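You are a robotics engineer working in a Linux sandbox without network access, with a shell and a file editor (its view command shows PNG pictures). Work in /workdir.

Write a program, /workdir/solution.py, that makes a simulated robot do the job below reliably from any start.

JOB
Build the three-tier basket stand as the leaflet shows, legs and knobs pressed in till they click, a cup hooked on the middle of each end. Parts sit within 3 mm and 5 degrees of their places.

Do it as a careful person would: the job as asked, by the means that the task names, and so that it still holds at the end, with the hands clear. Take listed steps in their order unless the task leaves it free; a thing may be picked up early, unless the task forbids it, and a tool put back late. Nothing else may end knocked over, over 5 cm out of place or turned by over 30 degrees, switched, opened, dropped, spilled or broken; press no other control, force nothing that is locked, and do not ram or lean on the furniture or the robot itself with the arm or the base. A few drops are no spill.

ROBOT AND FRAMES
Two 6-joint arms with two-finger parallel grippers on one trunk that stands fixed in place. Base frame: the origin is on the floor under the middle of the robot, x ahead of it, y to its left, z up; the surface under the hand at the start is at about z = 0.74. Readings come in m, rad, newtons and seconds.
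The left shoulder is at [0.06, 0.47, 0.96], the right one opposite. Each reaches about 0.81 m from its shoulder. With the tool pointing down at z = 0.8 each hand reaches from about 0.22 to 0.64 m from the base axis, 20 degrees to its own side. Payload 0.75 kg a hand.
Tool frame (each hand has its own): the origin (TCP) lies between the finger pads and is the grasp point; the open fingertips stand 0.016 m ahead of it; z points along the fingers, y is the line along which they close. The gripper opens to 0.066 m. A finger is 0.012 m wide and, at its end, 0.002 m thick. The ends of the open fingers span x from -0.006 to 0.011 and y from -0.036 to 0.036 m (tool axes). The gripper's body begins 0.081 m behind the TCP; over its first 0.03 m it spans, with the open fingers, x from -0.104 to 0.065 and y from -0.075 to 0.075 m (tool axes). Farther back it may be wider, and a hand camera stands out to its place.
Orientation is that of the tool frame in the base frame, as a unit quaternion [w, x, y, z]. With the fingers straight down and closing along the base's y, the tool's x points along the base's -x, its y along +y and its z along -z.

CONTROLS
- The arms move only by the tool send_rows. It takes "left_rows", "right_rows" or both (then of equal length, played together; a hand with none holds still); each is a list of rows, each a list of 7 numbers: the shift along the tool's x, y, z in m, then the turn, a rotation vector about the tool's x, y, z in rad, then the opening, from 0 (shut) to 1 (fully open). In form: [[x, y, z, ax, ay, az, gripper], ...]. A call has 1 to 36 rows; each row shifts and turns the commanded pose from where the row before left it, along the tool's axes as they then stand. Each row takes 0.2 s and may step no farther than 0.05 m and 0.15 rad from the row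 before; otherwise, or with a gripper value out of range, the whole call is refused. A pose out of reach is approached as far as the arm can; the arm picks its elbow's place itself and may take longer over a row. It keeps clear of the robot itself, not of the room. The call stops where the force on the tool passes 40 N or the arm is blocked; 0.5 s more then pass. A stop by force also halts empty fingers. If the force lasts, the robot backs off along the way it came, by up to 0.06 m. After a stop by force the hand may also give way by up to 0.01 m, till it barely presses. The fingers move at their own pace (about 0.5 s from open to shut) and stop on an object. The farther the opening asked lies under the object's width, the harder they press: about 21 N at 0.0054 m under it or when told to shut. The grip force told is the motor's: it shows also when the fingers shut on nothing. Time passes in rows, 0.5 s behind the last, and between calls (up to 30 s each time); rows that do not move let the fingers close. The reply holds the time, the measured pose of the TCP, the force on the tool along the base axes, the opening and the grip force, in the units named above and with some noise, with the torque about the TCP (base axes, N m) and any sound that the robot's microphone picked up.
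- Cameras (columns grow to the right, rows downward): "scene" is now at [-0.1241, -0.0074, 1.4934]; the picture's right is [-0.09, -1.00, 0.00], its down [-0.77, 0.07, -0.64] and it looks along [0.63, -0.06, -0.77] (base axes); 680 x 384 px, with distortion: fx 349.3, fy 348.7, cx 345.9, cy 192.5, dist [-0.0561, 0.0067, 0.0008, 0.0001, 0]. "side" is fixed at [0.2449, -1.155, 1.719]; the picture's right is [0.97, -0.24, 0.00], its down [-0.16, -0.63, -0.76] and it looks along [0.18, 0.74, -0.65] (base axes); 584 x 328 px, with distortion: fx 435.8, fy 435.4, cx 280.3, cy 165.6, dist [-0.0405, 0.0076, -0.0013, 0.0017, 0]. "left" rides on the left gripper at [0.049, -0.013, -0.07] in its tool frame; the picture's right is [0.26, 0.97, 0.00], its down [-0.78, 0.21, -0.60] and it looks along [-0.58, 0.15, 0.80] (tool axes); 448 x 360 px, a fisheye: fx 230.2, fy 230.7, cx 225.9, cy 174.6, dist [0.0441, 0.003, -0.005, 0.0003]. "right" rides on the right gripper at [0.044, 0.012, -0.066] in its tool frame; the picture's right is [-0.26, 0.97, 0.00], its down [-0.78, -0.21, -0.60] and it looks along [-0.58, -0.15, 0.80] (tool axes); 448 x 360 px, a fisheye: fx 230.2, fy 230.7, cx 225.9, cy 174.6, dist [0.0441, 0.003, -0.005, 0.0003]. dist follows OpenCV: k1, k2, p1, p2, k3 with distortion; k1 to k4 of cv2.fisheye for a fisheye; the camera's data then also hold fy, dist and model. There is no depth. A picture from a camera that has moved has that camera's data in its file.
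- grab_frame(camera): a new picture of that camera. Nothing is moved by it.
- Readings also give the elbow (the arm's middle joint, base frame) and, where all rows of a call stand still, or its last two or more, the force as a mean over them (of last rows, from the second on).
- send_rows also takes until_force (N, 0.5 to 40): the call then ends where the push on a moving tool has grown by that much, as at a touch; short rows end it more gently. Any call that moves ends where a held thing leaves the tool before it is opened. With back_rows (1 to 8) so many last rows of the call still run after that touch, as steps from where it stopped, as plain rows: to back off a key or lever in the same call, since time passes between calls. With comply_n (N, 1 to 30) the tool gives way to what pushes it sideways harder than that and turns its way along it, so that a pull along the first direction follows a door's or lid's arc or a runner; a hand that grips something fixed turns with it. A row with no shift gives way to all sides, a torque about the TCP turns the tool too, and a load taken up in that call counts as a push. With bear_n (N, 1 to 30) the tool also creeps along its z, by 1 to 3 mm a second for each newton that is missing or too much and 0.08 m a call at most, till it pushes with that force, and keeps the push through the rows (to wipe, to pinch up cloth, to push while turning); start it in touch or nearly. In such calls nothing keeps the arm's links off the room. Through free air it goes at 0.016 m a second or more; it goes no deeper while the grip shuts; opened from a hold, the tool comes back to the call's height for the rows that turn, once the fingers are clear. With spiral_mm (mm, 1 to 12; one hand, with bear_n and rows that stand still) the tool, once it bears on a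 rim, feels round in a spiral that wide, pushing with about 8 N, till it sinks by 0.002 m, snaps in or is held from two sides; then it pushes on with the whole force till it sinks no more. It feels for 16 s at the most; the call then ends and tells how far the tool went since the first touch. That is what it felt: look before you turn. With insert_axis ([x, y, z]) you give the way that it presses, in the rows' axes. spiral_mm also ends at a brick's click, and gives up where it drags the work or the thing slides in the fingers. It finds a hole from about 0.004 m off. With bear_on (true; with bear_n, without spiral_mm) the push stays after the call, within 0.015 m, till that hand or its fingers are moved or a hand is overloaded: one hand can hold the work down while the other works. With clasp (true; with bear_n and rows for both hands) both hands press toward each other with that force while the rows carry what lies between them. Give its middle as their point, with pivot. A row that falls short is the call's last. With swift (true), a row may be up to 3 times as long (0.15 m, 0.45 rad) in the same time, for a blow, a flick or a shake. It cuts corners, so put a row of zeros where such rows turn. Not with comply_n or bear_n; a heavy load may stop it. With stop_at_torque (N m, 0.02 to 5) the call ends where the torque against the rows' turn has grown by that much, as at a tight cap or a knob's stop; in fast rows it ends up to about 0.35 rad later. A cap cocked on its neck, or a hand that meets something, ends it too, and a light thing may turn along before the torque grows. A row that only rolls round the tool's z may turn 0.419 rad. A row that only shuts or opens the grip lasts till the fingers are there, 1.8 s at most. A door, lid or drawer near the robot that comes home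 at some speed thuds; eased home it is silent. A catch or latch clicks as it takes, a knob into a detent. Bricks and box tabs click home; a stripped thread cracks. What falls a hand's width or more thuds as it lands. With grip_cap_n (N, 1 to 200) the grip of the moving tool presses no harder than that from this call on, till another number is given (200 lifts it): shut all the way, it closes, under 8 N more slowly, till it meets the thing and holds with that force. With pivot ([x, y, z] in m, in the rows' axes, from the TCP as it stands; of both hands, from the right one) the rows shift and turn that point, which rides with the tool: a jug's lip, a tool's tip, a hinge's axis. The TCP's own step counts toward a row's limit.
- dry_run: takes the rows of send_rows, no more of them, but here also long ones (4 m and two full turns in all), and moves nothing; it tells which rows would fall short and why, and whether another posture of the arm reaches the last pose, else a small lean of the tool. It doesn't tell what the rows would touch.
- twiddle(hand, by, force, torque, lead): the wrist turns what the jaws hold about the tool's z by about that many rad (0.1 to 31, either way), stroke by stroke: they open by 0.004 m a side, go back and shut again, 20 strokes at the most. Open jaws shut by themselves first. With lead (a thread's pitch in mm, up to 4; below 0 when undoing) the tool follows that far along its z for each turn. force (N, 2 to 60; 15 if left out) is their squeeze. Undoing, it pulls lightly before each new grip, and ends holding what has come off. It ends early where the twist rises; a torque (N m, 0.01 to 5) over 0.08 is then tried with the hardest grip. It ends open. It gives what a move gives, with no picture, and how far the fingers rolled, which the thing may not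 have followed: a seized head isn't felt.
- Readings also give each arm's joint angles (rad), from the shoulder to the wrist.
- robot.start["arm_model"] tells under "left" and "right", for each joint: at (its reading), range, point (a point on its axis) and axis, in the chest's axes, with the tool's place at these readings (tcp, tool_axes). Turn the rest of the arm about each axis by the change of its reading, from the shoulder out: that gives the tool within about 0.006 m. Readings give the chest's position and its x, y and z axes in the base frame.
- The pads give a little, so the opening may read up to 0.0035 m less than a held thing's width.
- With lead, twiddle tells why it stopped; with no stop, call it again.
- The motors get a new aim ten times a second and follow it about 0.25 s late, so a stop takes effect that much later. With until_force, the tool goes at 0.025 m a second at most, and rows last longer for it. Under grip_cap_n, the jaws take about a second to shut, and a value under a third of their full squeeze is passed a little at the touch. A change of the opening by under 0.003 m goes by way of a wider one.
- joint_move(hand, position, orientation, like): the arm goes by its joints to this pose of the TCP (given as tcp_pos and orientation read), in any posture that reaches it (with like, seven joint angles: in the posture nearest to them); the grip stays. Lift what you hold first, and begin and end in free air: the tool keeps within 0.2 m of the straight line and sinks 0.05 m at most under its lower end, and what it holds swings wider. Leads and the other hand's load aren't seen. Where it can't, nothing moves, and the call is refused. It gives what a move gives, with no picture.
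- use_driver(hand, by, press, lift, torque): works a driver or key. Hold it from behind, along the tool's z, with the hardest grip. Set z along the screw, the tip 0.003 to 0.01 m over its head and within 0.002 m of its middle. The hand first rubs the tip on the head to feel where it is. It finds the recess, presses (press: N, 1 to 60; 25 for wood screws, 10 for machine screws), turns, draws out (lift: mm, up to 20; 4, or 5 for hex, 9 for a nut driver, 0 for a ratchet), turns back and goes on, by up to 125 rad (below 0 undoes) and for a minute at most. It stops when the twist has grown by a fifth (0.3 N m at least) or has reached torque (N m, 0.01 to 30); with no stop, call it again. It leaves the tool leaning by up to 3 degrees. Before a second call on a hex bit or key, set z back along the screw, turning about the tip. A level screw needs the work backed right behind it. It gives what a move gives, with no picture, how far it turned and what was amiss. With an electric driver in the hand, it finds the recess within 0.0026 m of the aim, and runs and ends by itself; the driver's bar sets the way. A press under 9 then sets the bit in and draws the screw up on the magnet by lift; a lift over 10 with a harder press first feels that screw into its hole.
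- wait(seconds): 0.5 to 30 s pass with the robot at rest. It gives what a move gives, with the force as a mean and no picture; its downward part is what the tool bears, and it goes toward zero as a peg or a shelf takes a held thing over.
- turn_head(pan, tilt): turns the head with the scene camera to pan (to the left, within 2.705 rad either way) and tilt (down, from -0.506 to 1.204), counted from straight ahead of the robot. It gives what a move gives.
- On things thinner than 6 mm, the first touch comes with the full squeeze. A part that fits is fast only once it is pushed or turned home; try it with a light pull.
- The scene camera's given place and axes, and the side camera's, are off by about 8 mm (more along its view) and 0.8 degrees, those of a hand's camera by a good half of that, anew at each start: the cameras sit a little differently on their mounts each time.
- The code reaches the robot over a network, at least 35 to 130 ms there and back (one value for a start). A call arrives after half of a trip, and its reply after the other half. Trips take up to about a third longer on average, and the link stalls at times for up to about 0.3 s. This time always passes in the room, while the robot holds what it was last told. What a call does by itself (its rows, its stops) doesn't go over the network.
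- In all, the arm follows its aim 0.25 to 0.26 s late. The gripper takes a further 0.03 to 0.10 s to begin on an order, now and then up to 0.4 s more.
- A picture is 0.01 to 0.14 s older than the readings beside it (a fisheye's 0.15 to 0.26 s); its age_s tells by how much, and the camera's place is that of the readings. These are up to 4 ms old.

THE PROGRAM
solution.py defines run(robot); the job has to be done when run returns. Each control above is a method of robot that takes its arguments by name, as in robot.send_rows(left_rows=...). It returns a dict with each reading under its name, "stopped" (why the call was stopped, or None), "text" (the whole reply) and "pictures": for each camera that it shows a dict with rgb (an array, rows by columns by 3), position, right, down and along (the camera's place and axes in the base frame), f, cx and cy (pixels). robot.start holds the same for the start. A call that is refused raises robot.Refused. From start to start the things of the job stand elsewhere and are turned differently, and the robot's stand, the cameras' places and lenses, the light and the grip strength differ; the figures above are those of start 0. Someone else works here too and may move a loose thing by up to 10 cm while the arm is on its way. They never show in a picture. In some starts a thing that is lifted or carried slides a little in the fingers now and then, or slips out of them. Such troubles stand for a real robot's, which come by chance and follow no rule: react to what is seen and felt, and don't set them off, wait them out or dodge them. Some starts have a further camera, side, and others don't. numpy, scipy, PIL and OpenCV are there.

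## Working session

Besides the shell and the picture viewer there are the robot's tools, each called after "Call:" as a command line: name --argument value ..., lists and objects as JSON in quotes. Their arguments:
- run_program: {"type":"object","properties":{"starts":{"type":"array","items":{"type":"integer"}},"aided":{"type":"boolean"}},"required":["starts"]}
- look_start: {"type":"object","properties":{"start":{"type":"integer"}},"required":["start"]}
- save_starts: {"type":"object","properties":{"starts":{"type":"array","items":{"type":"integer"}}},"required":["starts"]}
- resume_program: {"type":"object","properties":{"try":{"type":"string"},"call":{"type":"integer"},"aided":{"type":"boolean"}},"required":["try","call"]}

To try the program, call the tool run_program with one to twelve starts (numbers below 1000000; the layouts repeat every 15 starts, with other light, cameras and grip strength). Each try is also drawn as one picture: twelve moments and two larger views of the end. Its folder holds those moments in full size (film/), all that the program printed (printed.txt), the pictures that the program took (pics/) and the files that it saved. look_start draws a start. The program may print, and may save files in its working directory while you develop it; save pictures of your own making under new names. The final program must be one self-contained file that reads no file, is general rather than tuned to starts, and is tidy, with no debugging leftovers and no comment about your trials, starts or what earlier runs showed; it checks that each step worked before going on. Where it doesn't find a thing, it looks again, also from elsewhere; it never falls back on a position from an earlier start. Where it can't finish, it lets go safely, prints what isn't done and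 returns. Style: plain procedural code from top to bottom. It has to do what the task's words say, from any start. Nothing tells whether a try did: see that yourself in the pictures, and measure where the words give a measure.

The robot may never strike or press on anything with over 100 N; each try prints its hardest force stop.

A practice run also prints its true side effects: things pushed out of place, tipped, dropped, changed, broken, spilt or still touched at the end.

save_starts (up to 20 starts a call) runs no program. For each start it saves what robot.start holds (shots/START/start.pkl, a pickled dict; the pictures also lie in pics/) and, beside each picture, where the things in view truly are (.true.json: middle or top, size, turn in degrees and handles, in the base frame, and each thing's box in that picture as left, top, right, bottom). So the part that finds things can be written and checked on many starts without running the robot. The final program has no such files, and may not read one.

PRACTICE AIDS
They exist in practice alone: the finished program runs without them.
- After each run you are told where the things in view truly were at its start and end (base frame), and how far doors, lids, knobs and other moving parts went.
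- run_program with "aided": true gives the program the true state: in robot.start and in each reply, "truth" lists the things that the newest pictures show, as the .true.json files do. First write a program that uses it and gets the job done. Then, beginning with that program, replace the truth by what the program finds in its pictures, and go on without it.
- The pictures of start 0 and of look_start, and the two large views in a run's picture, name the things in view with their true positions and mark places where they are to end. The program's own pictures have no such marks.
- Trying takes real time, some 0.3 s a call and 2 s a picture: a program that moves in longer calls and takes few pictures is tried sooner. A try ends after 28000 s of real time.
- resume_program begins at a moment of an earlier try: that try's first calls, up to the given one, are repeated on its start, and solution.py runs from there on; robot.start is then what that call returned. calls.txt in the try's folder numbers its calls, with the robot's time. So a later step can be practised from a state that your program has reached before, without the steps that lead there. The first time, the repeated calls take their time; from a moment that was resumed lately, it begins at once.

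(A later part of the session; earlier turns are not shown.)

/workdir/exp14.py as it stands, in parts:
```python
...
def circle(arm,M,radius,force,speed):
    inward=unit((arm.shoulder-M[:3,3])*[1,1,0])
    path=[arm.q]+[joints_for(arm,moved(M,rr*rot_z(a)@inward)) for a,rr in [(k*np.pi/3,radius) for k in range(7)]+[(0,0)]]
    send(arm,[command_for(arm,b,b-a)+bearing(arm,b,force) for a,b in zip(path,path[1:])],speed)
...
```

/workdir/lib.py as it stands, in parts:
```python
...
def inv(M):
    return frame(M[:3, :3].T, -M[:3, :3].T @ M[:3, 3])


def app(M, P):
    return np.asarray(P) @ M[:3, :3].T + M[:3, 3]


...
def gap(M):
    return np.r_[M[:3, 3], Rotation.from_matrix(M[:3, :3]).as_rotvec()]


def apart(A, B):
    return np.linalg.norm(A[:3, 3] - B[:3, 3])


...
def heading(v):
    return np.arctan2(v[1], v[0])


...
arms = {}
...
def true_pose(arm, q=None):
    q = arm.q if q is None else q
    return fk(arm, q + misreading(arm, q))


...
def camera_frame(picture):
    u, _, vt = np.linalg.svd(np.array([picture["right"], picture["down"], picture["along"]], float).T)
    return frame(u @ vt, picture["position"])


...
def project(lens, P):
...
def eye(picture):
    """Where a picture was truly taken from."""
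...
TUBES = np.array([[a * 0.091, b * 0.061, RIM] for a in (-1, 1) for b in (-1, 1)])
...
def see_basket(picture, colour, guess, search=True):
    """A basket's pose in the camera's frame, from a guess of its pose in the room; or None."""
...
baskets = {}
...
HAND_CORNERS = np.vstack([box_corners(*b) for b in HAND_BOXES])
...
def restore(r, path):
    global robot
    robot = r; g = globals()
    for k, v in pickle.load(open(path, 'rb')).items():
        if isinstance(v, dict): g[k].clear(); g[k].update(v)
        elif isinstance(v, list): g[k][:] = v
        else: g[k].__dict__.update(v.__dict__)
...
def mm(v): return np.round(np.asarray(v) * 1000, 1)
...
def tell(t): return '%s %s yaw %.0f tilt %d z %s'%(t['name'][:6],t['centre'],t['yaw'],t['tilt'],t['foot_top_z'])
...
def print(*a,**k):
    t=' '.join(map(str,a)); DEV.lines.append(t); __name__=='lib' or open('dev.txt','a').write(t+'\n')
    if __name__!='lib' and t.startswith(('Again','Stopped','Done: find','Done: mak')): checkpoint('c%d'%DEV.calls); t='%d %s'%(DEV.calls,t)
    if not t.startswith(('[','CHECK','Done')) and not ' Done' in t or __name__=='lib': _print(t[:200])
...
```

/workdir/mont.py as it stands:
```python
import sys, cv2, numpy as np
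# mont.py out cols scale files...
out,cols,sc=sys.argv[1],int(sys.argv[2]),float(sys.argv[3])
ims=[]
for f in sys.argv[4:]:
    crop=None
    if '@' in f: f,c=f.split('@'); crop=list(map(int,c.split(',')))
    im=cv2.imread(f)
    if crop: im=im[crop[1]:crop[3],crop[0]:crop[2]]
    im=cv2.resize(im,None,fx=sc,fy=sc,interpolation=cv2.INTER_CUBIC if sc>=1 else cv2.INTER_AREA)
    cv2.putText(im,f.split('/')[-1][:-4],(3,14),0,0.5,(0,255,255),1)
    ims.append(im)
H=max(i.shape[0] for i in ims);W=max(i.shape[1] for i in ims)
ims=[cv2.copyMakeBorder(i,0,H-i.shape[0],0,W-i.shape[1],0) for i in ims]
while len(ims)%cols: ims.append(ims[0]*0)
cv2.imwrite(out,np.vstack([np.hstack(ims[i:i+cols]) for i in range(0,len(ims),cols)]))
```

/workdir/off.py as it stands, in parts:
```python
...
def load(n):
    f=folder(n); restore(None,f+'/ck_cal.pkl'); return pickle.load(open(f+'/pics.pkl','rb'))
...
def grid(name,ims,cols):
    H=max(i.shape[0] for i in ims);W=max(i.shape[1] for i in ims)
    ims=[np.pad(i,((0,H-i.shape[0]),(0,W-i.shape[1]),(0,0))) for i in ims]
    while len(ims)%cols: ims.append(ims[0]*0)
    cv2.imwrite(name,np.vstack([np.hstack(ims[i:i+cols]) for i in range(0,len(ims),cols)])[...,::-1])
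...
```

View /workdir/runs/032_start17/film.png

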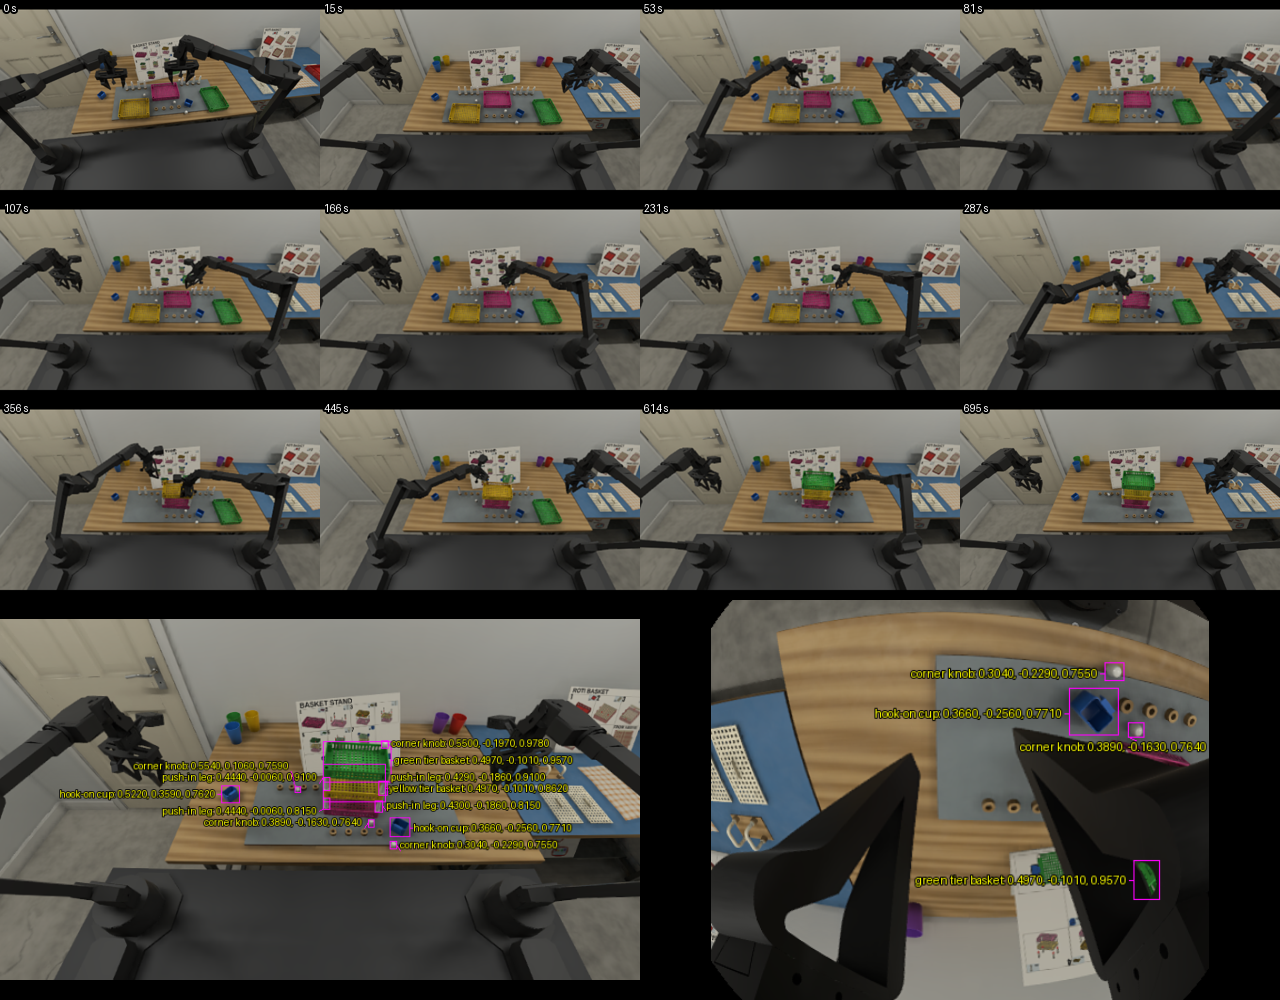

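```bash
cd /workdir; awk '/^\[38[0-9]\] plan knob/{f=1} f' runs/032_start26/dev.txt | grep -v -E "advance|CHECK|lineup|HEARD" | cut -c1-170 | head -24; cat > t8.py <<'E'
from off import *
restore(None,'runs/032_start26/ck_c409.pkl')
for c in (409,411,413,423,427):
    restore(None,'runs/032_start26/ck_c%d.pkl'%c); a=arms['left']; M=true_pose(a)
    print(c,mm(M[:3,3]),M[:3,2].round(2).tolist(),M[:3,0].round(2).tolist(),'lowest corners',mm(sorted(app(M,HAND_CORNERS).tolist(),key=lambda p:p[0]+p[2])[:2]).tolist())
E
python3 t8.py; python3 mont.py tmp/a.png 2 1 start0/pics/000_scene.png start0/pics/000_side.png
```

```text
[382] plan knob at [301.5 103.  743.7] left cost 1.80 tilt 0.8
[386] relocate knob 0.06 [ 7.7 -0.5  0.   0.  -0.  -0. ]
Again, since the knob isn't where it was.
[395] found knob 0.79x[288.  70. 742.]/0 0.70[275. 171. 737.]/0 0.69[276. 172. 737.]/6 0.60x[ 317. -154.  752.]/0
[403] found knob 0.69[283. 152. 754.]/88 0.55[276. 173. 737.]/11 0.52[274. 171. 739.]/0
[403] plan knob at [287.7  70.3 743.4] left cost 1.23 tilt 0.9
[406] relocate knob 0.00 [0. 0. 0. 0. 0. 0.]
Again, since the knob isn't where it was.
Again, since the left arm was stopped: stopped in row 7 (left hand): the force on the tool passed its limit at 60 N (the readings are from after the stop); the commanded 
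Again, since the left arm was stopped: stopped in row 8 (left hand): the force on the tool passed its limit at 43 N (the readings are from after the stop) (hand on the ro
Again, since the left arm was stopped: stopped in row 6 (left hand): the force on the tool passed its limit at 49 N (the readings are from after the stop) (hand on the ro
[421] found knob 0.41[590.  88. 761.]/97 0.24[598. 154. 753.]/80 0.24[559. 107. 767.]/104 0.05[467. 138. 751.]/0
Again, since the left arm was stopped: stopped in row 4 (left hand): the arm was blocked (hand on the robot's body); the commanded pose is now the measured one.
Again, since the left arm was stopped: stopped in row 5 (left hand): the force on the tool passed its limit at 46 N (the readings are from after the stop) (hand on the ro
[435] found knob 0.21[279. -92. 754.]/90 0.15[300. -98. 750.]/0 0.12[ 364. -103.  752.]/0 0.11[518. 135. 751.]/0
[461] found knob 0.62x[ 344. -161.  767.]/85 0.58x[ 333. -160.  744.]/0 0.54x[ 322. -155.  750.]/0 0.15[522. 136. 750.]/0
Again, since the left hand finds no free way.
[515] found knob 0.20[ 441. -195.  964.]/0 0.16x[450. -18. 963.]/0 0.00[565. -19. 965.]/0 0.00[ 563. -201.  965.]/0
[550] found knob 0.23x[ 441. -193.  965.]/0 0.16x[450. -18. 963.]/0 0.00[565. -19. 965.]/0 0.00[ 563. -201.  965.]/0
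[599] found knob 0.78x[ 318. -154.  750.]/0 0.71x[ 319. -153.  746.]/0 0.58[288.  73. 742.]/0 0.57x[ 527. -327.  751.]/0
[612] plan knob at [288.3  73.4 741.9] left cost 1.26 tilt 0.9
[616] relocate knob 0.00 [0. 0. 0. 0. 0. 0.]
Again, since the knob isn't where it was.
[626] found knob 0.00[443. -18. 965.]/0 0.00[565. -19. 965.]/0 0.00[ 441. -200.  965.]/0 0.00[ 563. -201.  965.]/0
409 [272.3 269.  753.8] [0.17, 0.58, -0.8] [0.09, 0.8, 0.6] lowest corners [[175.5, 152.4, 749.6], [167.9, 126.9, 784.7]]
411 [274.3 249.5 761.1] [0.32, 0.62, -0.72] [-0.42, 0.77, 0.48] lowest corners [[228.0, 108.2, 731.4], [157.2, 238.8, 811.9]]
413 [266.6 254.6 765.5] [0.35, 0.67, -0.66] [-0.67, 0.67, 0.32] lowest corners [[145.6, 219.3, 788.7], [130.3, 189.9, 817.6]]
423 [258.9 202.3 763.8] [0.26, 0.57, -0.78] [-0.87, 0.48, 0.06] lowest corners [[150.2, 137.5, 783.1], [138.5, 112.3, 817.3]]
427 [233.8 109.4 771.5] [0.07, 0.24, -0.97] [-0.97, 0.25, -0.01] lowest corners [[147.3, 35.3, 830.1], [165.4, 86.1, 822.5]]
```

View /workdir/tmp/a.png

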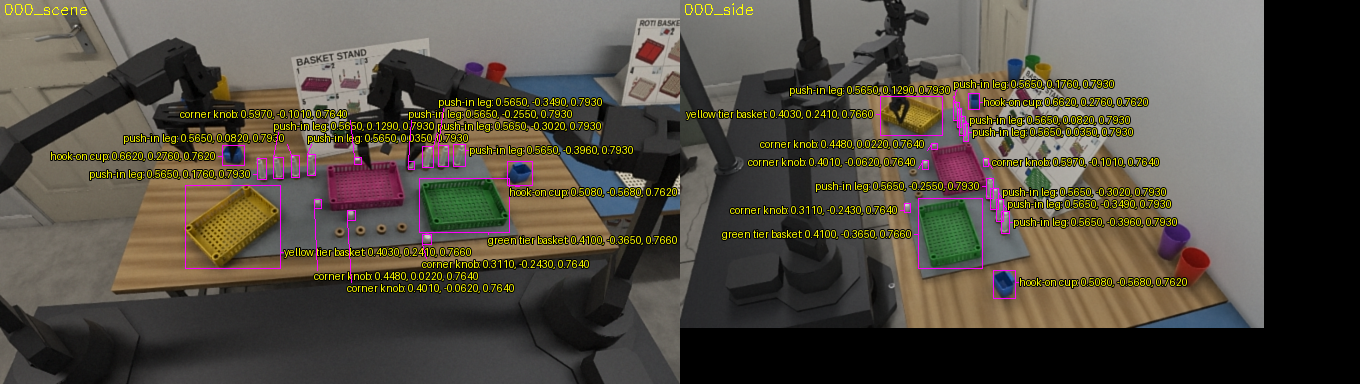

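```bash
cd /workdir; ls shots/0/pics; python3 - <<'E'
from off import *
import pickle
S=pickle.load(open('shots/0/start.pkl','rb')); P=S['pictures']
ims=[]
for n in ('scene','side'):
    p=P[n]; im=np.clip(255*(p['rgb']/255.)**0.55,0,255).astype(np.uint8); im=cv2.resize(im,None,fx=1.5,fy=1.5)
    for (x,z,col) in ((.16,.83,(255,0,0)),(.18,.80,(0,255,0)),(.14,.86,(0,255,255))):
        for uv in project(p,app(inv(camera_frame(p)),np.linspace([x,-.55,z],[x,.55,z],23))): cv2.circle(im,tuple((uv*1.5).astype(int)),1,col,-1)
    ims.append(im)
grid('tmp/a.png',ims,1)
print({k:(v if k!='left' and k!='right' else '') for k,v in S['arm_model'].items()}, S['arm_model']['left']['point'])
E
```

```text
000_left.json
000_left.png
000_left.true.json
000_right.json
000_right.png
000_right.true.json
000_scene.json
000_scene.png
000_scene.true.json
000_side.json
000_side.png
000_side.true.json
{'left': '', 'right': ''} [[0.06, 0.47, -0.048], [0.06, 0.47, 0.0], [0.06, 0.47, 0.0], [0.1422, 0.3983, 0.2858], [0.2929, 0.2669, 0.2843], [0.3683, 0.2012, 0.2835], [0.3667, 0.2027, 0.1788]]
```

View /workdir/tmp/a.png

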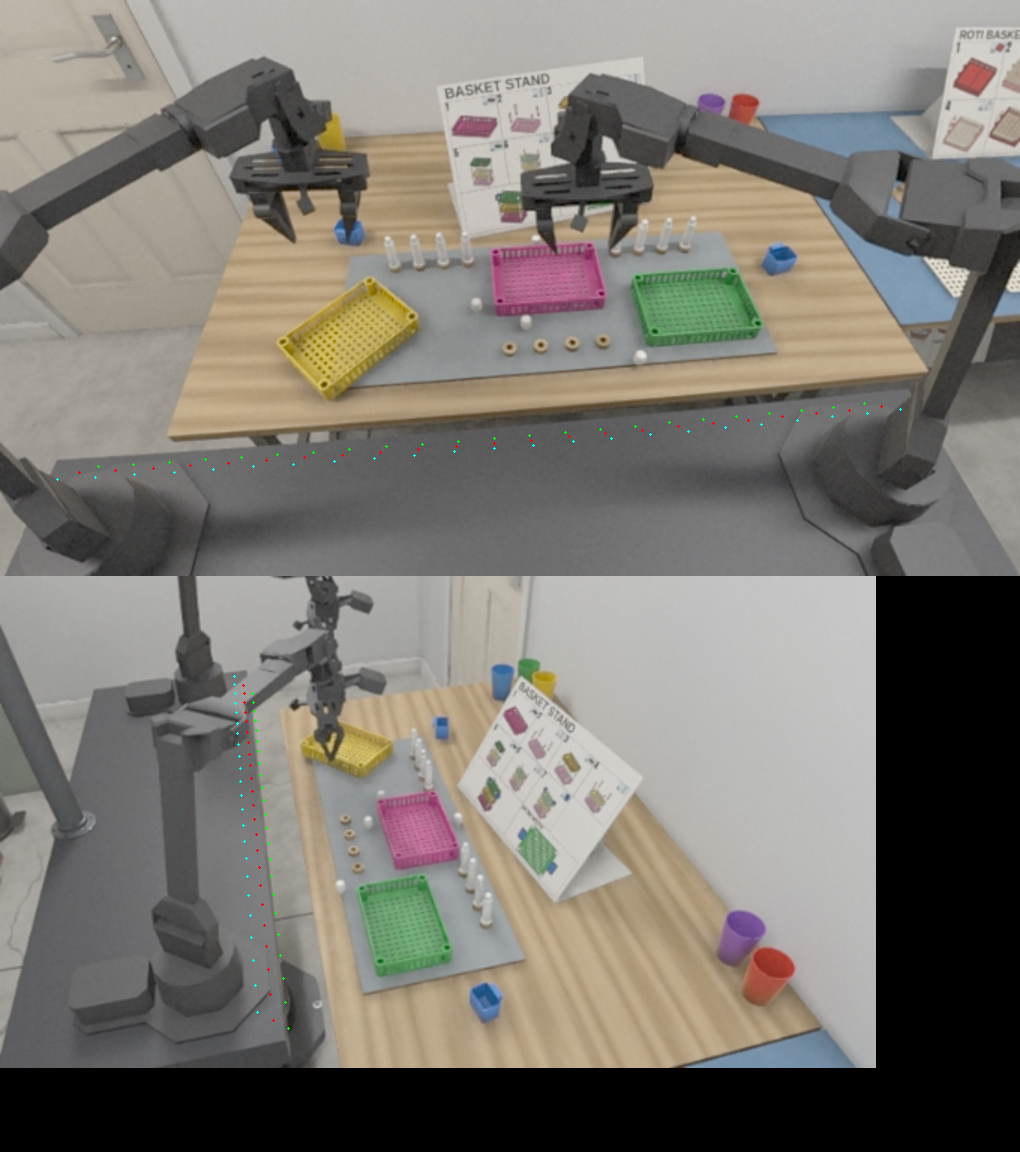

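```bash
cd /workdir; cat > t8.py <<'E'
from off import *
restore(None,'runs/032_start26/ck_c409.pkl')
for m in pickle.load(open('runs/032_start26/moves.pkl','rb')):
    if 383<m['call']<412:
        a=arms[m['hand']]; G=true_pose(a,m['path'][-1]); M=true_pose(a,m['q']); C=app(G,HAND_CORNERS)
        print(m['call'],m['hand'],mm(G[:3,3]),mm((M-G)[:3,3]),m['force'],'platform %.0f'%(1000*np.maximum(C[:,0]-.18,C[:,2]-.835).min()))
# all runs: large deviations, platform distance
for f in sorted(glob.glob('runs/032_start*/moves.pkl')):
    restore(None,glob.glob(f[:-9]+'ck_leg1.pkl')[0]); dev=[];pl=[]
    for m in pickle.load(open(f,'rb')):
        a=arms[m['hand']]; G=true_pose(a,m['path'][-1]); M=true_pose(a,m['q']); C=app(G,HAND_CORNERS)
        dev.append((round(1000*apart(G,M)),m['call'])); pl.append((round(1000*np.maximum(C[:,0]-.18,C[:,2]-.835).min()),m['call']))
    print(f[9:16],sorted(dev)[-4:],sorted(pl)[:3])
E
python3 t8.py
```

```text
385 left [339.  116.6 807.7] [ 0.8  0.4 -1.4] [-3.7  3.1  1.3] platform 120
388 left [287.5 142.3 903.7] [ 0.   0.7 -0.3] [ 1.9 -2.8  0.2] platform 119
390 left [251.9 196.5 942.1] [ 0.3 -1.  -0.3] [ 1.4 -2.5 -0.3] platform 143
392 left [336.3 156.9 959.1] [-0.   0.2 -0.4] [-2.8  1.  -0.9] platform 174
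394 left [237.9 112.2 959.1] [-0.3  1.   0. ] [ 1.6 -3.7 -0.2] platform 174
396 left [279.3 181.5 831.1] [ 0.3 -0.1 -0.6] [-0.1 -1.   0.7] platform 46
398 left [249.4 193.9 895.7] [ 0.7 -0.4  0.4] [ 2.  -3.2  0.6] platform 111
400 left [315.8 247.1 871.6] [-2.4  0.5 -2.2] [-1.9  1.   1. ] platform 102
402 left [199.6 176.8 830.3] [ 28.4  86.  -15.4] [1.  0.  1.4] platform -2
405 left [249.5  48.3 803.2] [  4.9 221.7 -22.8] [ 1.  -1.4 -0.6] platform -32
start15 [(5, 123), (5, 200), (5, 272), (6, 269)] [(3, 221), (5, 222), (7, 226)]
start16 [(8, 553), (11, 130), (12, 484), (13, 128)] [(5, 87), (18, 485), (24, 487)]
start17 [(5, 254), (5, 277), (6, 285), (10, 282)] [(51, 192), (51, 196), (51, 197)]
start18 [(5, 567), (5, 597), (5, 598), (7, 236)] [(6, 467), (8, 460), (8, 466)]
start19 [(7, 266), (7, 512), (7, 728), (8, 566)] [(-5, 463), (-1, 460), (1, 462)]
start21 [(5, 558), (6, 247), (7, 575), (13, 432)] [(56, 199), (57, 198), (59, 200)]
start22 [(5, 519), (5, 540), (6, 517), (6, 542)] [(11, 470), (12, 469), (14, 471)]
start23 [(5, 547), (6, 157), (6, 479), (7, 453)] [(-1, 417), (1, 416), (1, 442)]
start24 [(7, 333), (9, 399), (9, 645), (10, 279)] [(19, 442), (20, 444), (22, 445)]
start25 [(5, 529), (6, 122), (6, 218), (7, 112)] [(51, 470), (54, 469), (54, 471)]
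start26 [(994, 853), (1016, 859), (1020, 814), (1022, 850)] [(-35, 826), (-35, 938), (-34, 615)]
```

```bash
cd /workdir; for s in 15 18 19 20 21 23 24 25; do echo "== $s"; awk '/Done: the knobs/{f=1} f' runs/032_start$s/dev.txt | grep -E "plan|enter|hung|grip|Again" | cut -c1-100 | awk '/Again/{n++} n<2' | sed -e 's/ set()//' | head -14; done
```

```text
== 15
[522] plan cup at [662.7 275.8 738.2] NONE
[533] grip 48.9 [-0.6 -0.3 -0.3]
[544] plan cup at [538.2 355.6 737.6] left cost 1.36 tilt 0.8
[555] grip 48.9 [0.  0.5 0.2]
[565] enter [ 0.1 -0.1 15.8] F[-5.3  3.9 -1.5]
[567] enter [-0.3 -1.6  4.5] F[ 4.7 -2.5  0.8]
[568] enter [-1.2 -1.2  3.9] F[ 0.4 -1.8  0.2]
[577] hung 2 0.75 [-0.3 -2.   1.3  1.1 -4.2  0.1] true [-115.1   -2.     7. ]
Again, since the cup doesn't hang on the middle of the end.
[577] plan cup at [495.1   6.2 930. ] left cost 1.67 tilt 0.8
[587] grip 48.9 [0.  0.4 0.7]
== 18
[513] plan cup at [677.7 351.  740.6] NONE
[524] grip 41.7 [-2.  -0.6  0.9]
[535] plan cup at [542.3 394.3 739.8] left cost 0.91 tilt 0.5
[545] grip 41.7 [-1.   1.1  0.2]
[557] enter [ 2.2 -0.  19.1] F[-3.2  5.6 -0.2]
[560] enter [ 2.7 -0.8 11.8] F[ 6.2 -5.1  1.9]
[563] enter [ 0.  -0.   2.1] F[-1.1  1.1  0.7]
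[572] hung 1 0.81 [ 1.3  1.1 -0.2  0.2 -6.7  0.2] true [-114.1    0.     7. ]
[572] plan cup at [ 618.9 -462.1  740.3] right cost 0.55 tilt 0.2
[583] grip 41.7 [-0.1  0.3 -0.1]
[596] enter [ 1.5  0.5 16.3] F[-3.9 -3.6 -1.9]
[598] enter [ 3.4  0.4 10.9] F[3.  1.1 1.1]
[601] enter [1.4 0.7 2.3] F[3.6 2.6 0.2]
[610] hung 1 0.83 [-0.8 -1.1  2.3 -0.4 -6.9  0.2] true [-115.   -2.    7.]
== 19
[481] plan cup at [ 554.  -587.7  741.2] right cost 0.56 tilt 0.0
[491] grip 42.0 [0.4 1.3 0.4]
[504] enter [ 0.1  0.3 17.3] F[-1.4 -2.1 -2.3]
[507] enter [0.6 1.  8.3] F[ 3.  -0.2  1.8]
[509] enter [0.5 1.  2.5] F[3.3 1.2 3.7]
[518] hung 2 0.84 [ -0.6  -0.4   2.   -0.8 -10.4   0.7] true [-115.   -1.    7.]
[518] plan cup at [518.1 210.8 753.2] NONE
[529] grip 49.0 [-1.3  0.5 -0. ]
[541] plan cup at [518.  292.8 740.5] left cost 1.37 tilt 0.8
[550] grip 49.0 [-0.4 -1.1  1.4]
[562] enter [-0.5 -0.5 16. ] F[-4.9  5.1 -1.2]
[564] enter [ 0.4 -2.7 13.7] F[-0.5  2.8  7.8]
[566] enter [ 0.6 -3.1 13.4] F[0.1 3.3 9.6]
Again, since the cup's hook missed the rim.
== 20
[481] plan cup at [633.8 367.7 742.3] NONE
[493] grip 41.9 [0.1 0.3 1.2]
[506] plan cup at [556.1 434.4 738.4] left cost 0.62 tilt 0.4
[517] grip 49.0 [-0.8 -0.1 -0.5]
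[528] enter [-0.7 -0.7 15.9] F[-5.8  4.  -3.1]
[530] enter [ 0.8 -1.3  9.5] F[-0.6  1.6  2. ]
[532] enter [ 1.1 -1.3  2.8] F[ 5.3 -0.8  3.1]
[541] hung 2 0.84 [ 0.3  0.   1.2  1.  -5.9  0.6] true [-115.    1.    7.]
[541] plan cup at [ 524.  -387.8  747.1] right cost 0.63 tilt 0.4
Again, since the cup isn't where it was.
== 21
[489] plan cup at [ 498.9 -436.2  749.3] right cost 0.45 tilt 0.0
[500] grip 41.8 [-0.3  0.4  0.2]
[513] enter [ 0.1  0.5 17.3] F[-4.2 -4.6 -1.5]
[516] enter [1.1 0.8 7.9] F[ 0.3 -2.3  1.3]
[518] enter [0.4 0.9 2.5] F[5.2 2.7 1.7]
[527] hung 3 0.85 [  0.6   0.4   0.3   0.  -16.1   0.3] true [-115.    1.    7.]
[527] plan cup at [647.6 279.  737.6] left cost 0.81 tilt 0.4
[538] grip 49.0 [-0.8  0.4 -0.4]
[551] enter [ 1.3 -0.8 16.2] F[-3.8  4.  -1.9]
[553] enter [ 1.5 -0.8  8.2] F[ 5.1 -3.3  0.6]
[555] enter [ 1.4 -1.5  1.9] F[2.  0.1 8.2]
[564] hung 2 0.83 [ 0.4  2.2  0.6  0.7 -9.1  0.5] true [-115.    2.    7.]
Again, since the cup doesn't hang on the middle of the end.
[564] plan cup at [455.5  56.  932.2] left cost 0.71 tilt 0.4
== 23
[495] plan cup at [384.3 300.  742.1] left cost 1.44 tilt 0.8
Again, since the cup isn't where it was.
[515] plan cup at [442.5 262.  741.5] left cost 1.61 tilt 0.8
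[527] grip 48.8 [-0.1  1.1 -0.6]
[542] enter [-0.2 -1.  18.4] F[-4.2  5.7 -0.6]
[545] enter [-0.8 -1.6  6.1] F[-2.6  3.8 -0.4]
[547] enter [ 2.  -2.1  5.1] F[ 5.9 -4.1  0.8]
[556] hung 2 0.77 [ 0.2  0.   0.6  0.3 -6.8  0.1] true [-115.2   -0.     7. ]
[556] plan cup at [ 552.9 -535.4  750.9] right cost 0.40 tilt 0.0
[568] grip 41.6 [-0.8 -0.3 -0. ]
[583] enter [ 0.8  0.3 16.3] F[-3.8 -1.8 -0.8]
[585] enter [0.4 0.8 8.9] F[ 2.  -0.3  2.8]
[587] enter [1.1 1.7 2.6] F[ 0.7 -1.9  7.3]
[596] hung 2 0.86 [  0.   -0.4   0.9  -0.9 -15.9   0.7] true [-115.2   -0.     7. ]
== 24
[549] plan cup at [486.7  37.  750.9] right cost 1.37 tilt 0.6
[559] grip 42.0 [-1.1  0.   0.8]
Again, since the right hand finds no free way.
== 25
[492] plan cup at [ 715.8 -414.3  741.5] NONE
[502] grip 41.6 [-0.8 -0.6  0.3]
[513] plan cup at [ 499.3 -421.9  749.9] right cost 0.55 tilt 0.2
[524] grip 41.6 [-0.5 -0.1  0.2]
[536] enter [-0.1 -0.2 16.7] F[-3.  -2.3 -1. ]
[539] enter [2.  0.4 9.7] F[ 0.5 -1.8  1.4]
[541] enter [0.8 0.6 0.8] F[3.  0.4 5.3]
[550] hung 2 0.84 [ -0.    1.8   0.5   0.  -12.3   0.1] true [-115.    2.    7.]
[550] plan cup at [529.5 236.5 753.4] NONE
[561] grip 49.0 [-0.2 -0.1  1.2]
[573] plan cup at [457.8 207.  749.9] left cost 1.38 tilt 0.8
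[582] grip 48.8 [-0.2  0.3  0.2]
[592] enter [ 0.  -0.9 14.7] F[-5.8  4.6 -0.4]
[594] enter [-0.7 -3.4  9.5] F[ 0.7 -0.7  0.7]
```

```bash
cd /workdir; awk '/^\[541\] plan/{f=1} f' runs/032_start19/dev.txt | cut -c1-110 | head -34 | grep -v CHECK; cat > t8.py <<'E'
from off import *
restore(None,'runs/032_start19/ck_c567.pkl')
P=[p for p in pickle.load(open('runs/032_start19/pics.pkl','rb')) if 551<p['call']<590]
g=baskets['green']; ims=[]
for p in P:
    s=see_basket(p,'green',g.pose); print(p['call'],p['hand'],None if s is None else (s.count,mm(gap(inv(g.pose)@eye(p)@s.pose))), [tell(t) for t in p['truth'] if 'green' in t['name']])
    im=p['rgb'].copy(); cv2.putText(im,str(p['call']),(5,20),0,.6,(255,255,0),2); ims.append(im)
grid('tmp/a.png',ims[:9],3)
E
python3 t8.py
```

```text
[541] plan cup at [518.  292.8 740.5] left cost 1.37 tilt 0.8
[543] relocate cup 0.81 [  1.   -4.4   1.6  -2.1   5.  -24.8]
[544] lineup [-1.5  1.1 -1. ] F[-3. -1.  1.]
[545] lineup [ 0.3  0.4 -0.2] F[-4. -1.  1.]
[546] advance [0.2 1.1 0.6] F[-1.  1.  1.]
[547] advance [-0.  -0.6  0.3] F[ 0. -0.  1.]
[548] advance [1.  1.  0.2] F[-2. -1.  1.]
[549] advance [ 0.1 -0.5 -0.4] F[-1.  0.  1.]
[550] grip 49.0 [-0.4 -1.1  1.4]
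[552] load cup 0.79 [ 0.3  0.6 -3.6  0.4  2.1 -3.3] true [-2.1 -1.7 -3.7] tilt 0/0
[558] load cup 0.77 [ 0.7  1.3 -3.4  3.5  3.9  2.2] true [-4.9 -0.6 -1.9] tilt 1/0
[559] lineup [-0.1  0.6  2.5] F[1. 0. 1.]
[560] lineup [ 0.4  0.  -3. ] F[1. 0. 2.]
[561] advance [-0.1  0.1 -0. ] F[-2.  0.  0.]
[562] advance [-1.1  0.1 -1. ] F[-7. -1. -1.]
[562] enter [-0.5 -0.5 16. ] F[-4.9  5.1 -1.2] set()
[563] advance [0.2 0.4 2.1] F[-3.  1.  2.]
[564] advance [0.  0.5 5.7] F[-3.  1.  8.]
[564] enter [ 0.4 -2.7 13.7] F[-0.5  2.8  7.8] set()
[565] advance [ 0.4 -0.   4.3] F[-3.  1.  6.]
[566] advance [ 1.1 -0.1  8.3] F[-3.  2. 10.]
[566] enter [ 0.6 -3.1 13.4] F[0.1 3.3 9.6] set()
Again, since the cup's hook missed the rim.
Again, since the green basket can't be made out.
Again, since the green basket can't be made out.
[609] load cup 0.68 [ 1.2  1.  -1.5  1.8 -5.6  3.1] true [-1.4  3.8 -3.6] tilt 2/1
[611] advance [ 0.9  1.2 -0.9] F[ 0. -1.  1.]
[612] advance [1.7 0.7 1. ] F[ 1. -0.  0.]
[613] advance [ 0.3 -0.4  1.3] F[-1. -2.  4.]
[614] advance [-0.3 -1.   3.1] F[-3. -1. 12.]
[625] found cup 0.85[327. 421. 743.]/2 0.66[324. 422. 782.]/171
552 left None ['green  [0.454, -0.154, 0.957] yaw 90 tilt 0 z [0.939, 0.974]']
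554 left ([34, 0, 3], array([ -4.2,  -3. ,  -2.2, -11.2,  12.1,  -1.7])) ['green  [0.454, -0.154, 0.957] yaw 90 tilt 0 z [0.939, 0.974]']
556 left ([42, 0, 5], array([ -0.1,  -0.1,   0.4, -18.7,  -6.2,   0.8])) ['green  [0.454, -0.154, 0.957] yaw 90 tilt 0 z [0.939, 0.974]']
558 left None ['green  [0.454, -0.154, 0.957] yaw 90 tilt 0 z [0.939, 0.974]']
569 left ([34, 0, 2], array([-5.5, -3.3, -1.9, -5.8, 14.7, -5.5])) ['green  [0.454, -0.156, 0.957] yaw 90 tilt 0 z [0.939, 0.974]']
571 left ([35, 0, 3], array([ -1.8,  -0.8,   0.2, -15.1,  -0.4,   0.8])) ['green  [0.454, -0.156, 0.957] yaw 90 tilt 0 z [0.939, 0.974]']
573 left None ['green  [0.454, -0.156, 0.957] yaw 90 tilt 0 z [0.939, 0.974]']
579 left None ['green  [0.454, -0.156, 0.957] yaw 90 tilt 0 z [0.939, 0.974]']
581 left None ['green  [0.454, -0.156, 0.957] yaw 90 tilt 0 z [0.939, 0.974]']
583 left None ['green  [0.454, -0.156, 0.957] yaw 90 tilt 0 z [0.939, 0.974]']
589 left ([12, 0, 2], array([-2.7, -2.5, -0.5,  2.2,  8.1, -4.4])) ['green  [0.454, -0.156, 0.957] yaw 90 tilt 0 z [0.939, 0.974]']
```

View /workdir/tmp/a.png

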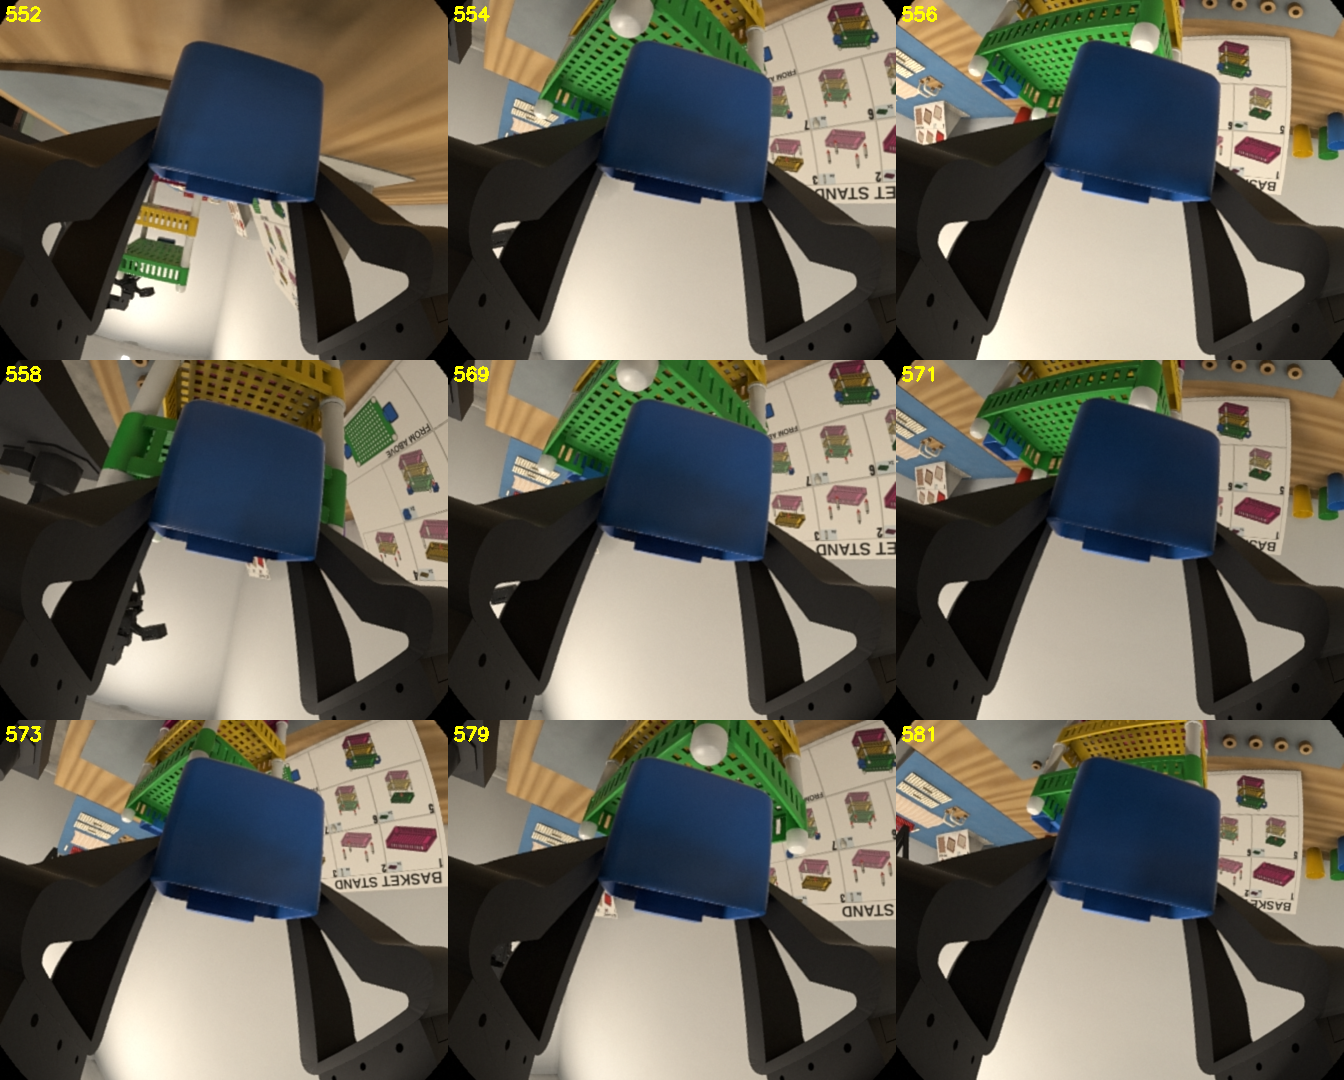

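```bash
cd /workdir; cat > t8.py <<'E'
from off import *
import os,re
# stand estimate vs truth along each run
for s in (15,16,17,18,19,22,23,24,25):
    f='runs/032_start%d/'%s; P=pickle.load(open(f+'pics.pkl','rb')); txt=open(f+'dev.txt').read(); row=[]
    for name,call in re.findall(r'CHECKPOINT (\w+) call (\d+)',txt):
        if name[:4] not in('leg4','bask','leg8','knob','cup1','cup2') and not(name[0]=='c' and 500<int(call)<570): continue
        restore(None,f+'ck_%s.pkl'%name); b=baskets['pink'].pose; T=[t for p in P if p['call']<=int(call) for t in p['truth'] if 'leg' in t['name'] and abs(t['centre'][2]-.815)<.002 and np.linalg.norm(np.subtract(t['centre'][:2],b[:2,3]))<.12]
        C=np.array([[t for t in T if np.linalg.norm(np.subtract(t['centre'][:2],app(b,c)[:2]))<.03][-1]['centre'] for c in TUBES if any(np.linalg.norm(np.subtract(t['centre'][:2],app(b,c)[:2]))<.03 for t in T)])
        if len(C)<4: continue
        yaw=np.degrees(heading(C[2]+C[3]-C[0]-C[1]))%180
        row.append('%s (%.1f %.1f %.1f|%.1f %.1f)'%(name,*(C.mean(0)[:2]*1000),yaw,*((b[:2,3]-C.mean(0)[:2])*1000)))
    print(s,' '.join(row))
E
python3 t8.py; python3 - <<'E'
import pickle,sys
sys.path.insert(0,'/workdir')
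from off import *
ims=[]
for s,a,b in ((15,577,592),(22,529,545)):
    for p in pickle.load(open('/workdir/runs/032_start%d/pics.pkl'%s,'rb')):
        if a<=p['call']<=b:
            im=p['rgb'].copy(); cv2.putText(im,'%d %d'%(s,p['call']),(5,20),0,.6,(255,255,0),2); ims.append(im); print(s,p['call'],[tell(t) for t in p['truth'] if 'green' in t['name'] or ('cup' in t['name'] and t['centre'][2]>.9)])
grid('/workdir/tmp/a.png',ims[:6],3)
E
```

```text
15 basket2 (500.0 -112.0 89.7|-3.7 1.0) leg8 (504.5 -111.5 90.0|-1.7 0.5) basket3 (503.5 -112.5 90.0|-2.1 -0.6) knob1 (503.5 -112.5 90.0|-3.4 -1.0) knob2 (505.0 -111.5 90.9|-2.3 0.5) knob3 (505.0 -111.5 90.9|-2.4 0.0) knob4 (504.0 -111.3 91.6|-2.0 0.0)
16 basket2 (499.0 -103.0 90.3|0.7 -0.6) leg8 (500.0 -102.0 90.3|0.9 -0.0) basket3 (500.0 -101.0 90.3|0.6 -0.4) knob1 (500.0 -101.0 90.3|0.5 -0.6) knob2 (502.5 -99.5 88.1|1.0 -0.2) knob3 (503.0 -100.0 87.8|0.8 -1.0) knob4 (503.0 -100.0 87.8|0.7 0.1) c542 (503.0 -100.8 87.1|0.5 -0.2) c565 (503.5 -101.2 86.8|0.3 0.5)
17 basket2 (494.8 -103.8 86.0|8.6 0.2) leg8 (497.2 -101.0 85.4|9.3 0.7) basket3 (497.2 -101.0 85.4|8.9 0.3) knob1 (497.2 -101.0 85.4|8.9 0.6)
18 basket2 (501.0 -62.0 88.4|1.7 -2.6) leg8 (502.5 -61.5 88.1|2.4 -0.7) basket3 (501.5 -62.0 88.7|1.6 -1.0) knob1 (501.5 -62.0 88.7|2.0 -1.0) knob2 (501.5 -62.0 88.7|1.4 0.0) knob3 (501.5 -62.0 88.7|1.3 -1.0) knob4 (500.5 -61.5 88.1|2.1 -0.9) cup1 (500.0 -61.7 88.4|2.3 -0.9) cup2 (500.0 -61.5 88.4|2.5 -1.0)
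19 basket2 (452.0 -156.0 89.7|5.7 5.0) leg8 (453.0 -155.0 90.3|5.4 4.4) basket3 (453.5 -155.0 90.6|6.2 4.3) knob1 (453.5 -155.0 90.6|5.9 4.3) knob2 (453.5 -155.0 90.6|4.3 2.5) knob3 (454.0 -155.0 90.3|5.8 4.1) knob4 (454.0 -155.0 90.3|4.9 3.8) cup1 (454.0 -155.0 90.3|5.2 3.9) c567 (454.0 -155.0 90.3|1.7 4.6)
22 basket2 (497.0 -9.5 90.3|-1.7 -4.1) leg8 (498.0 -9.0 90.3|-1.2 -4.4) basket3 (497.5 -9.0 90.6|0.0 -4.2) knob1 (497.5 -9.0 90.6|-0.7 -4.7) knob2 (497.5 -9.0 90.6|-0.1 -4.2) knob3 (498.0 -9.0 90.9|0.2 -4.8) knob4 (498.0 -9.0 90.9|0.3 -4.4) c529 (498.5 -9.0 90.6|-0.9 -5.4) c557 (498.5 -9.0 90.6|-0.9 -5.4)
23 basket2 (447.0 -162.0 89.7|8.2 2.1) leg8 (447.5 -163.5 88.7|9.0 1.5) basket3 (444.8 -162.8 87.0|7.9 2.4) knob1 (444.8 -162.8 87.0|8.2 3.2) knob2 (445.0 -162.0 87.8|7.5 2.7) knob3 (445.5 -162.5 87.5|8.0 1.7) knob4 (445.0 -162.0 87.8|7.7 2.9) cup1 (446.0 -163.0 86.8|7.1 3.8) cup2 (446.3 -163.0 87.0|7.2 1.9)
24 basket2 (551.0 -161.5 90.9|3.7 -5.9) leg8 (550.8 -161.2 91.4|3.6 -4.6) basket3 (550.5 -162.0 91.9|4.4 -6.0) knob1 (550.5 -162.0 91.9|3.8 -5.8) knob2 (550.0 -162.5 92.2|4.6 -5.5) knob3 (550.5 -162.5 91.9|3.8 -6.6) knob4 (550.0 -162.5 92.2|4.0 -5.6) c563 (550.0 -162.5 92.2|3.4 -6.4) c565 (550.0 -162.5 92.2|3.3 -6.2) c567 (550.0 -162.5 92.2|3.4 -6.3) cup1 (550.0 -163.0 92.2|3.6 -6.0) cup2 (550.0 -163.0 92.2|3.8 -6.0)
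25 basket2 (498.5 -105.5 90.0|6.1 3.8) leg8 (499.0 -105.0 90.3|8.0 2.6) basket3 (499.2 -105.0 90.2|6.7 1.8) knob1 (499.2 -105.0 90.2|6.6 2.2) knob2 (499.5 -105.0 90.0|5.2 1.9) knob3 (500.5 -104.0 90.6|6.6 2.8) knob4 (500.5 -104.5 90.6|6.5 1.9) cup1 (500.5 -103.5 90.6|6.1 2.1)
15 577 ['green  [0.504, -0.112, 0.957] yaw 92 tilt 0 z [0.939, 0.974]', 'hook-o [0.498, 0.003, 0.955] yaw 92 tilt 1 z [0.932, 0.978]']
15 579 ['green  [0.504, -0.112, 0.957] yaw 92 tilt 0 z [0.939, 0.974]', 'hook-o [0.498, 0.003, 0.955] yaw 92 tilt 1 z [0.932, 0.978]']
15 589 ['green  [0.505, -0.113, 0.982] yaw 92 tilt 0 z [0.964, 1.0]', 'hook-o [0.499, 0.002, 0.98] yaw 92 tilt 1 z [0.957, 1.003]']
15 591 ['green  [0.541, -0.099, 1.037] yaw 129 tilt 4 z [1.012, 1.062]', 'hook-o [0.467, -0.011, 1.042] yaw 129 tilt 2 z [1.019, 1.066]']
22 529 ['green  [0.498, -0.01, 0.957] yaw 91 tilt 0 z [0.939, 0.974]', 'hook-o [0.499, 0.105, 0.955] yaw 91 tilt 1 z [0.932, 0.978]']
22 532 ['green  [0.498, -0.01, 0.957] yaw 91 tilt 0 z [0.939, 0.974]', 'hook-o [0.499, 0.105, 0.955] yaw 91 tilt 1 z [0.932, 0.978]']
22 541 ['green  [0.499, -0.009, 0.976] yaw 91 tilt 0 z [0.958, 0.994]', 'hook-o [0.5, 0.106, 0.978] yaw 91 tilt 1 z [0.955, 1.001]']
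22 543 ['green  [0.386, 0.007, 1.046] yaw 45 tilt 8 z [1.016, 1.076]', 'hook-o [0.469, 0.086, 1.051] yaw 45 tilt 8 z [1.025, 1.077]']
22 545 ['green  [0.358, -0.03, 1.055] yaw 73 tilt 19 z [1.013, 1.096]', 'hook-o [0.393, 0.079, 1.06] yaw 73 tilt 19 z [1.031, 1.089]']
```

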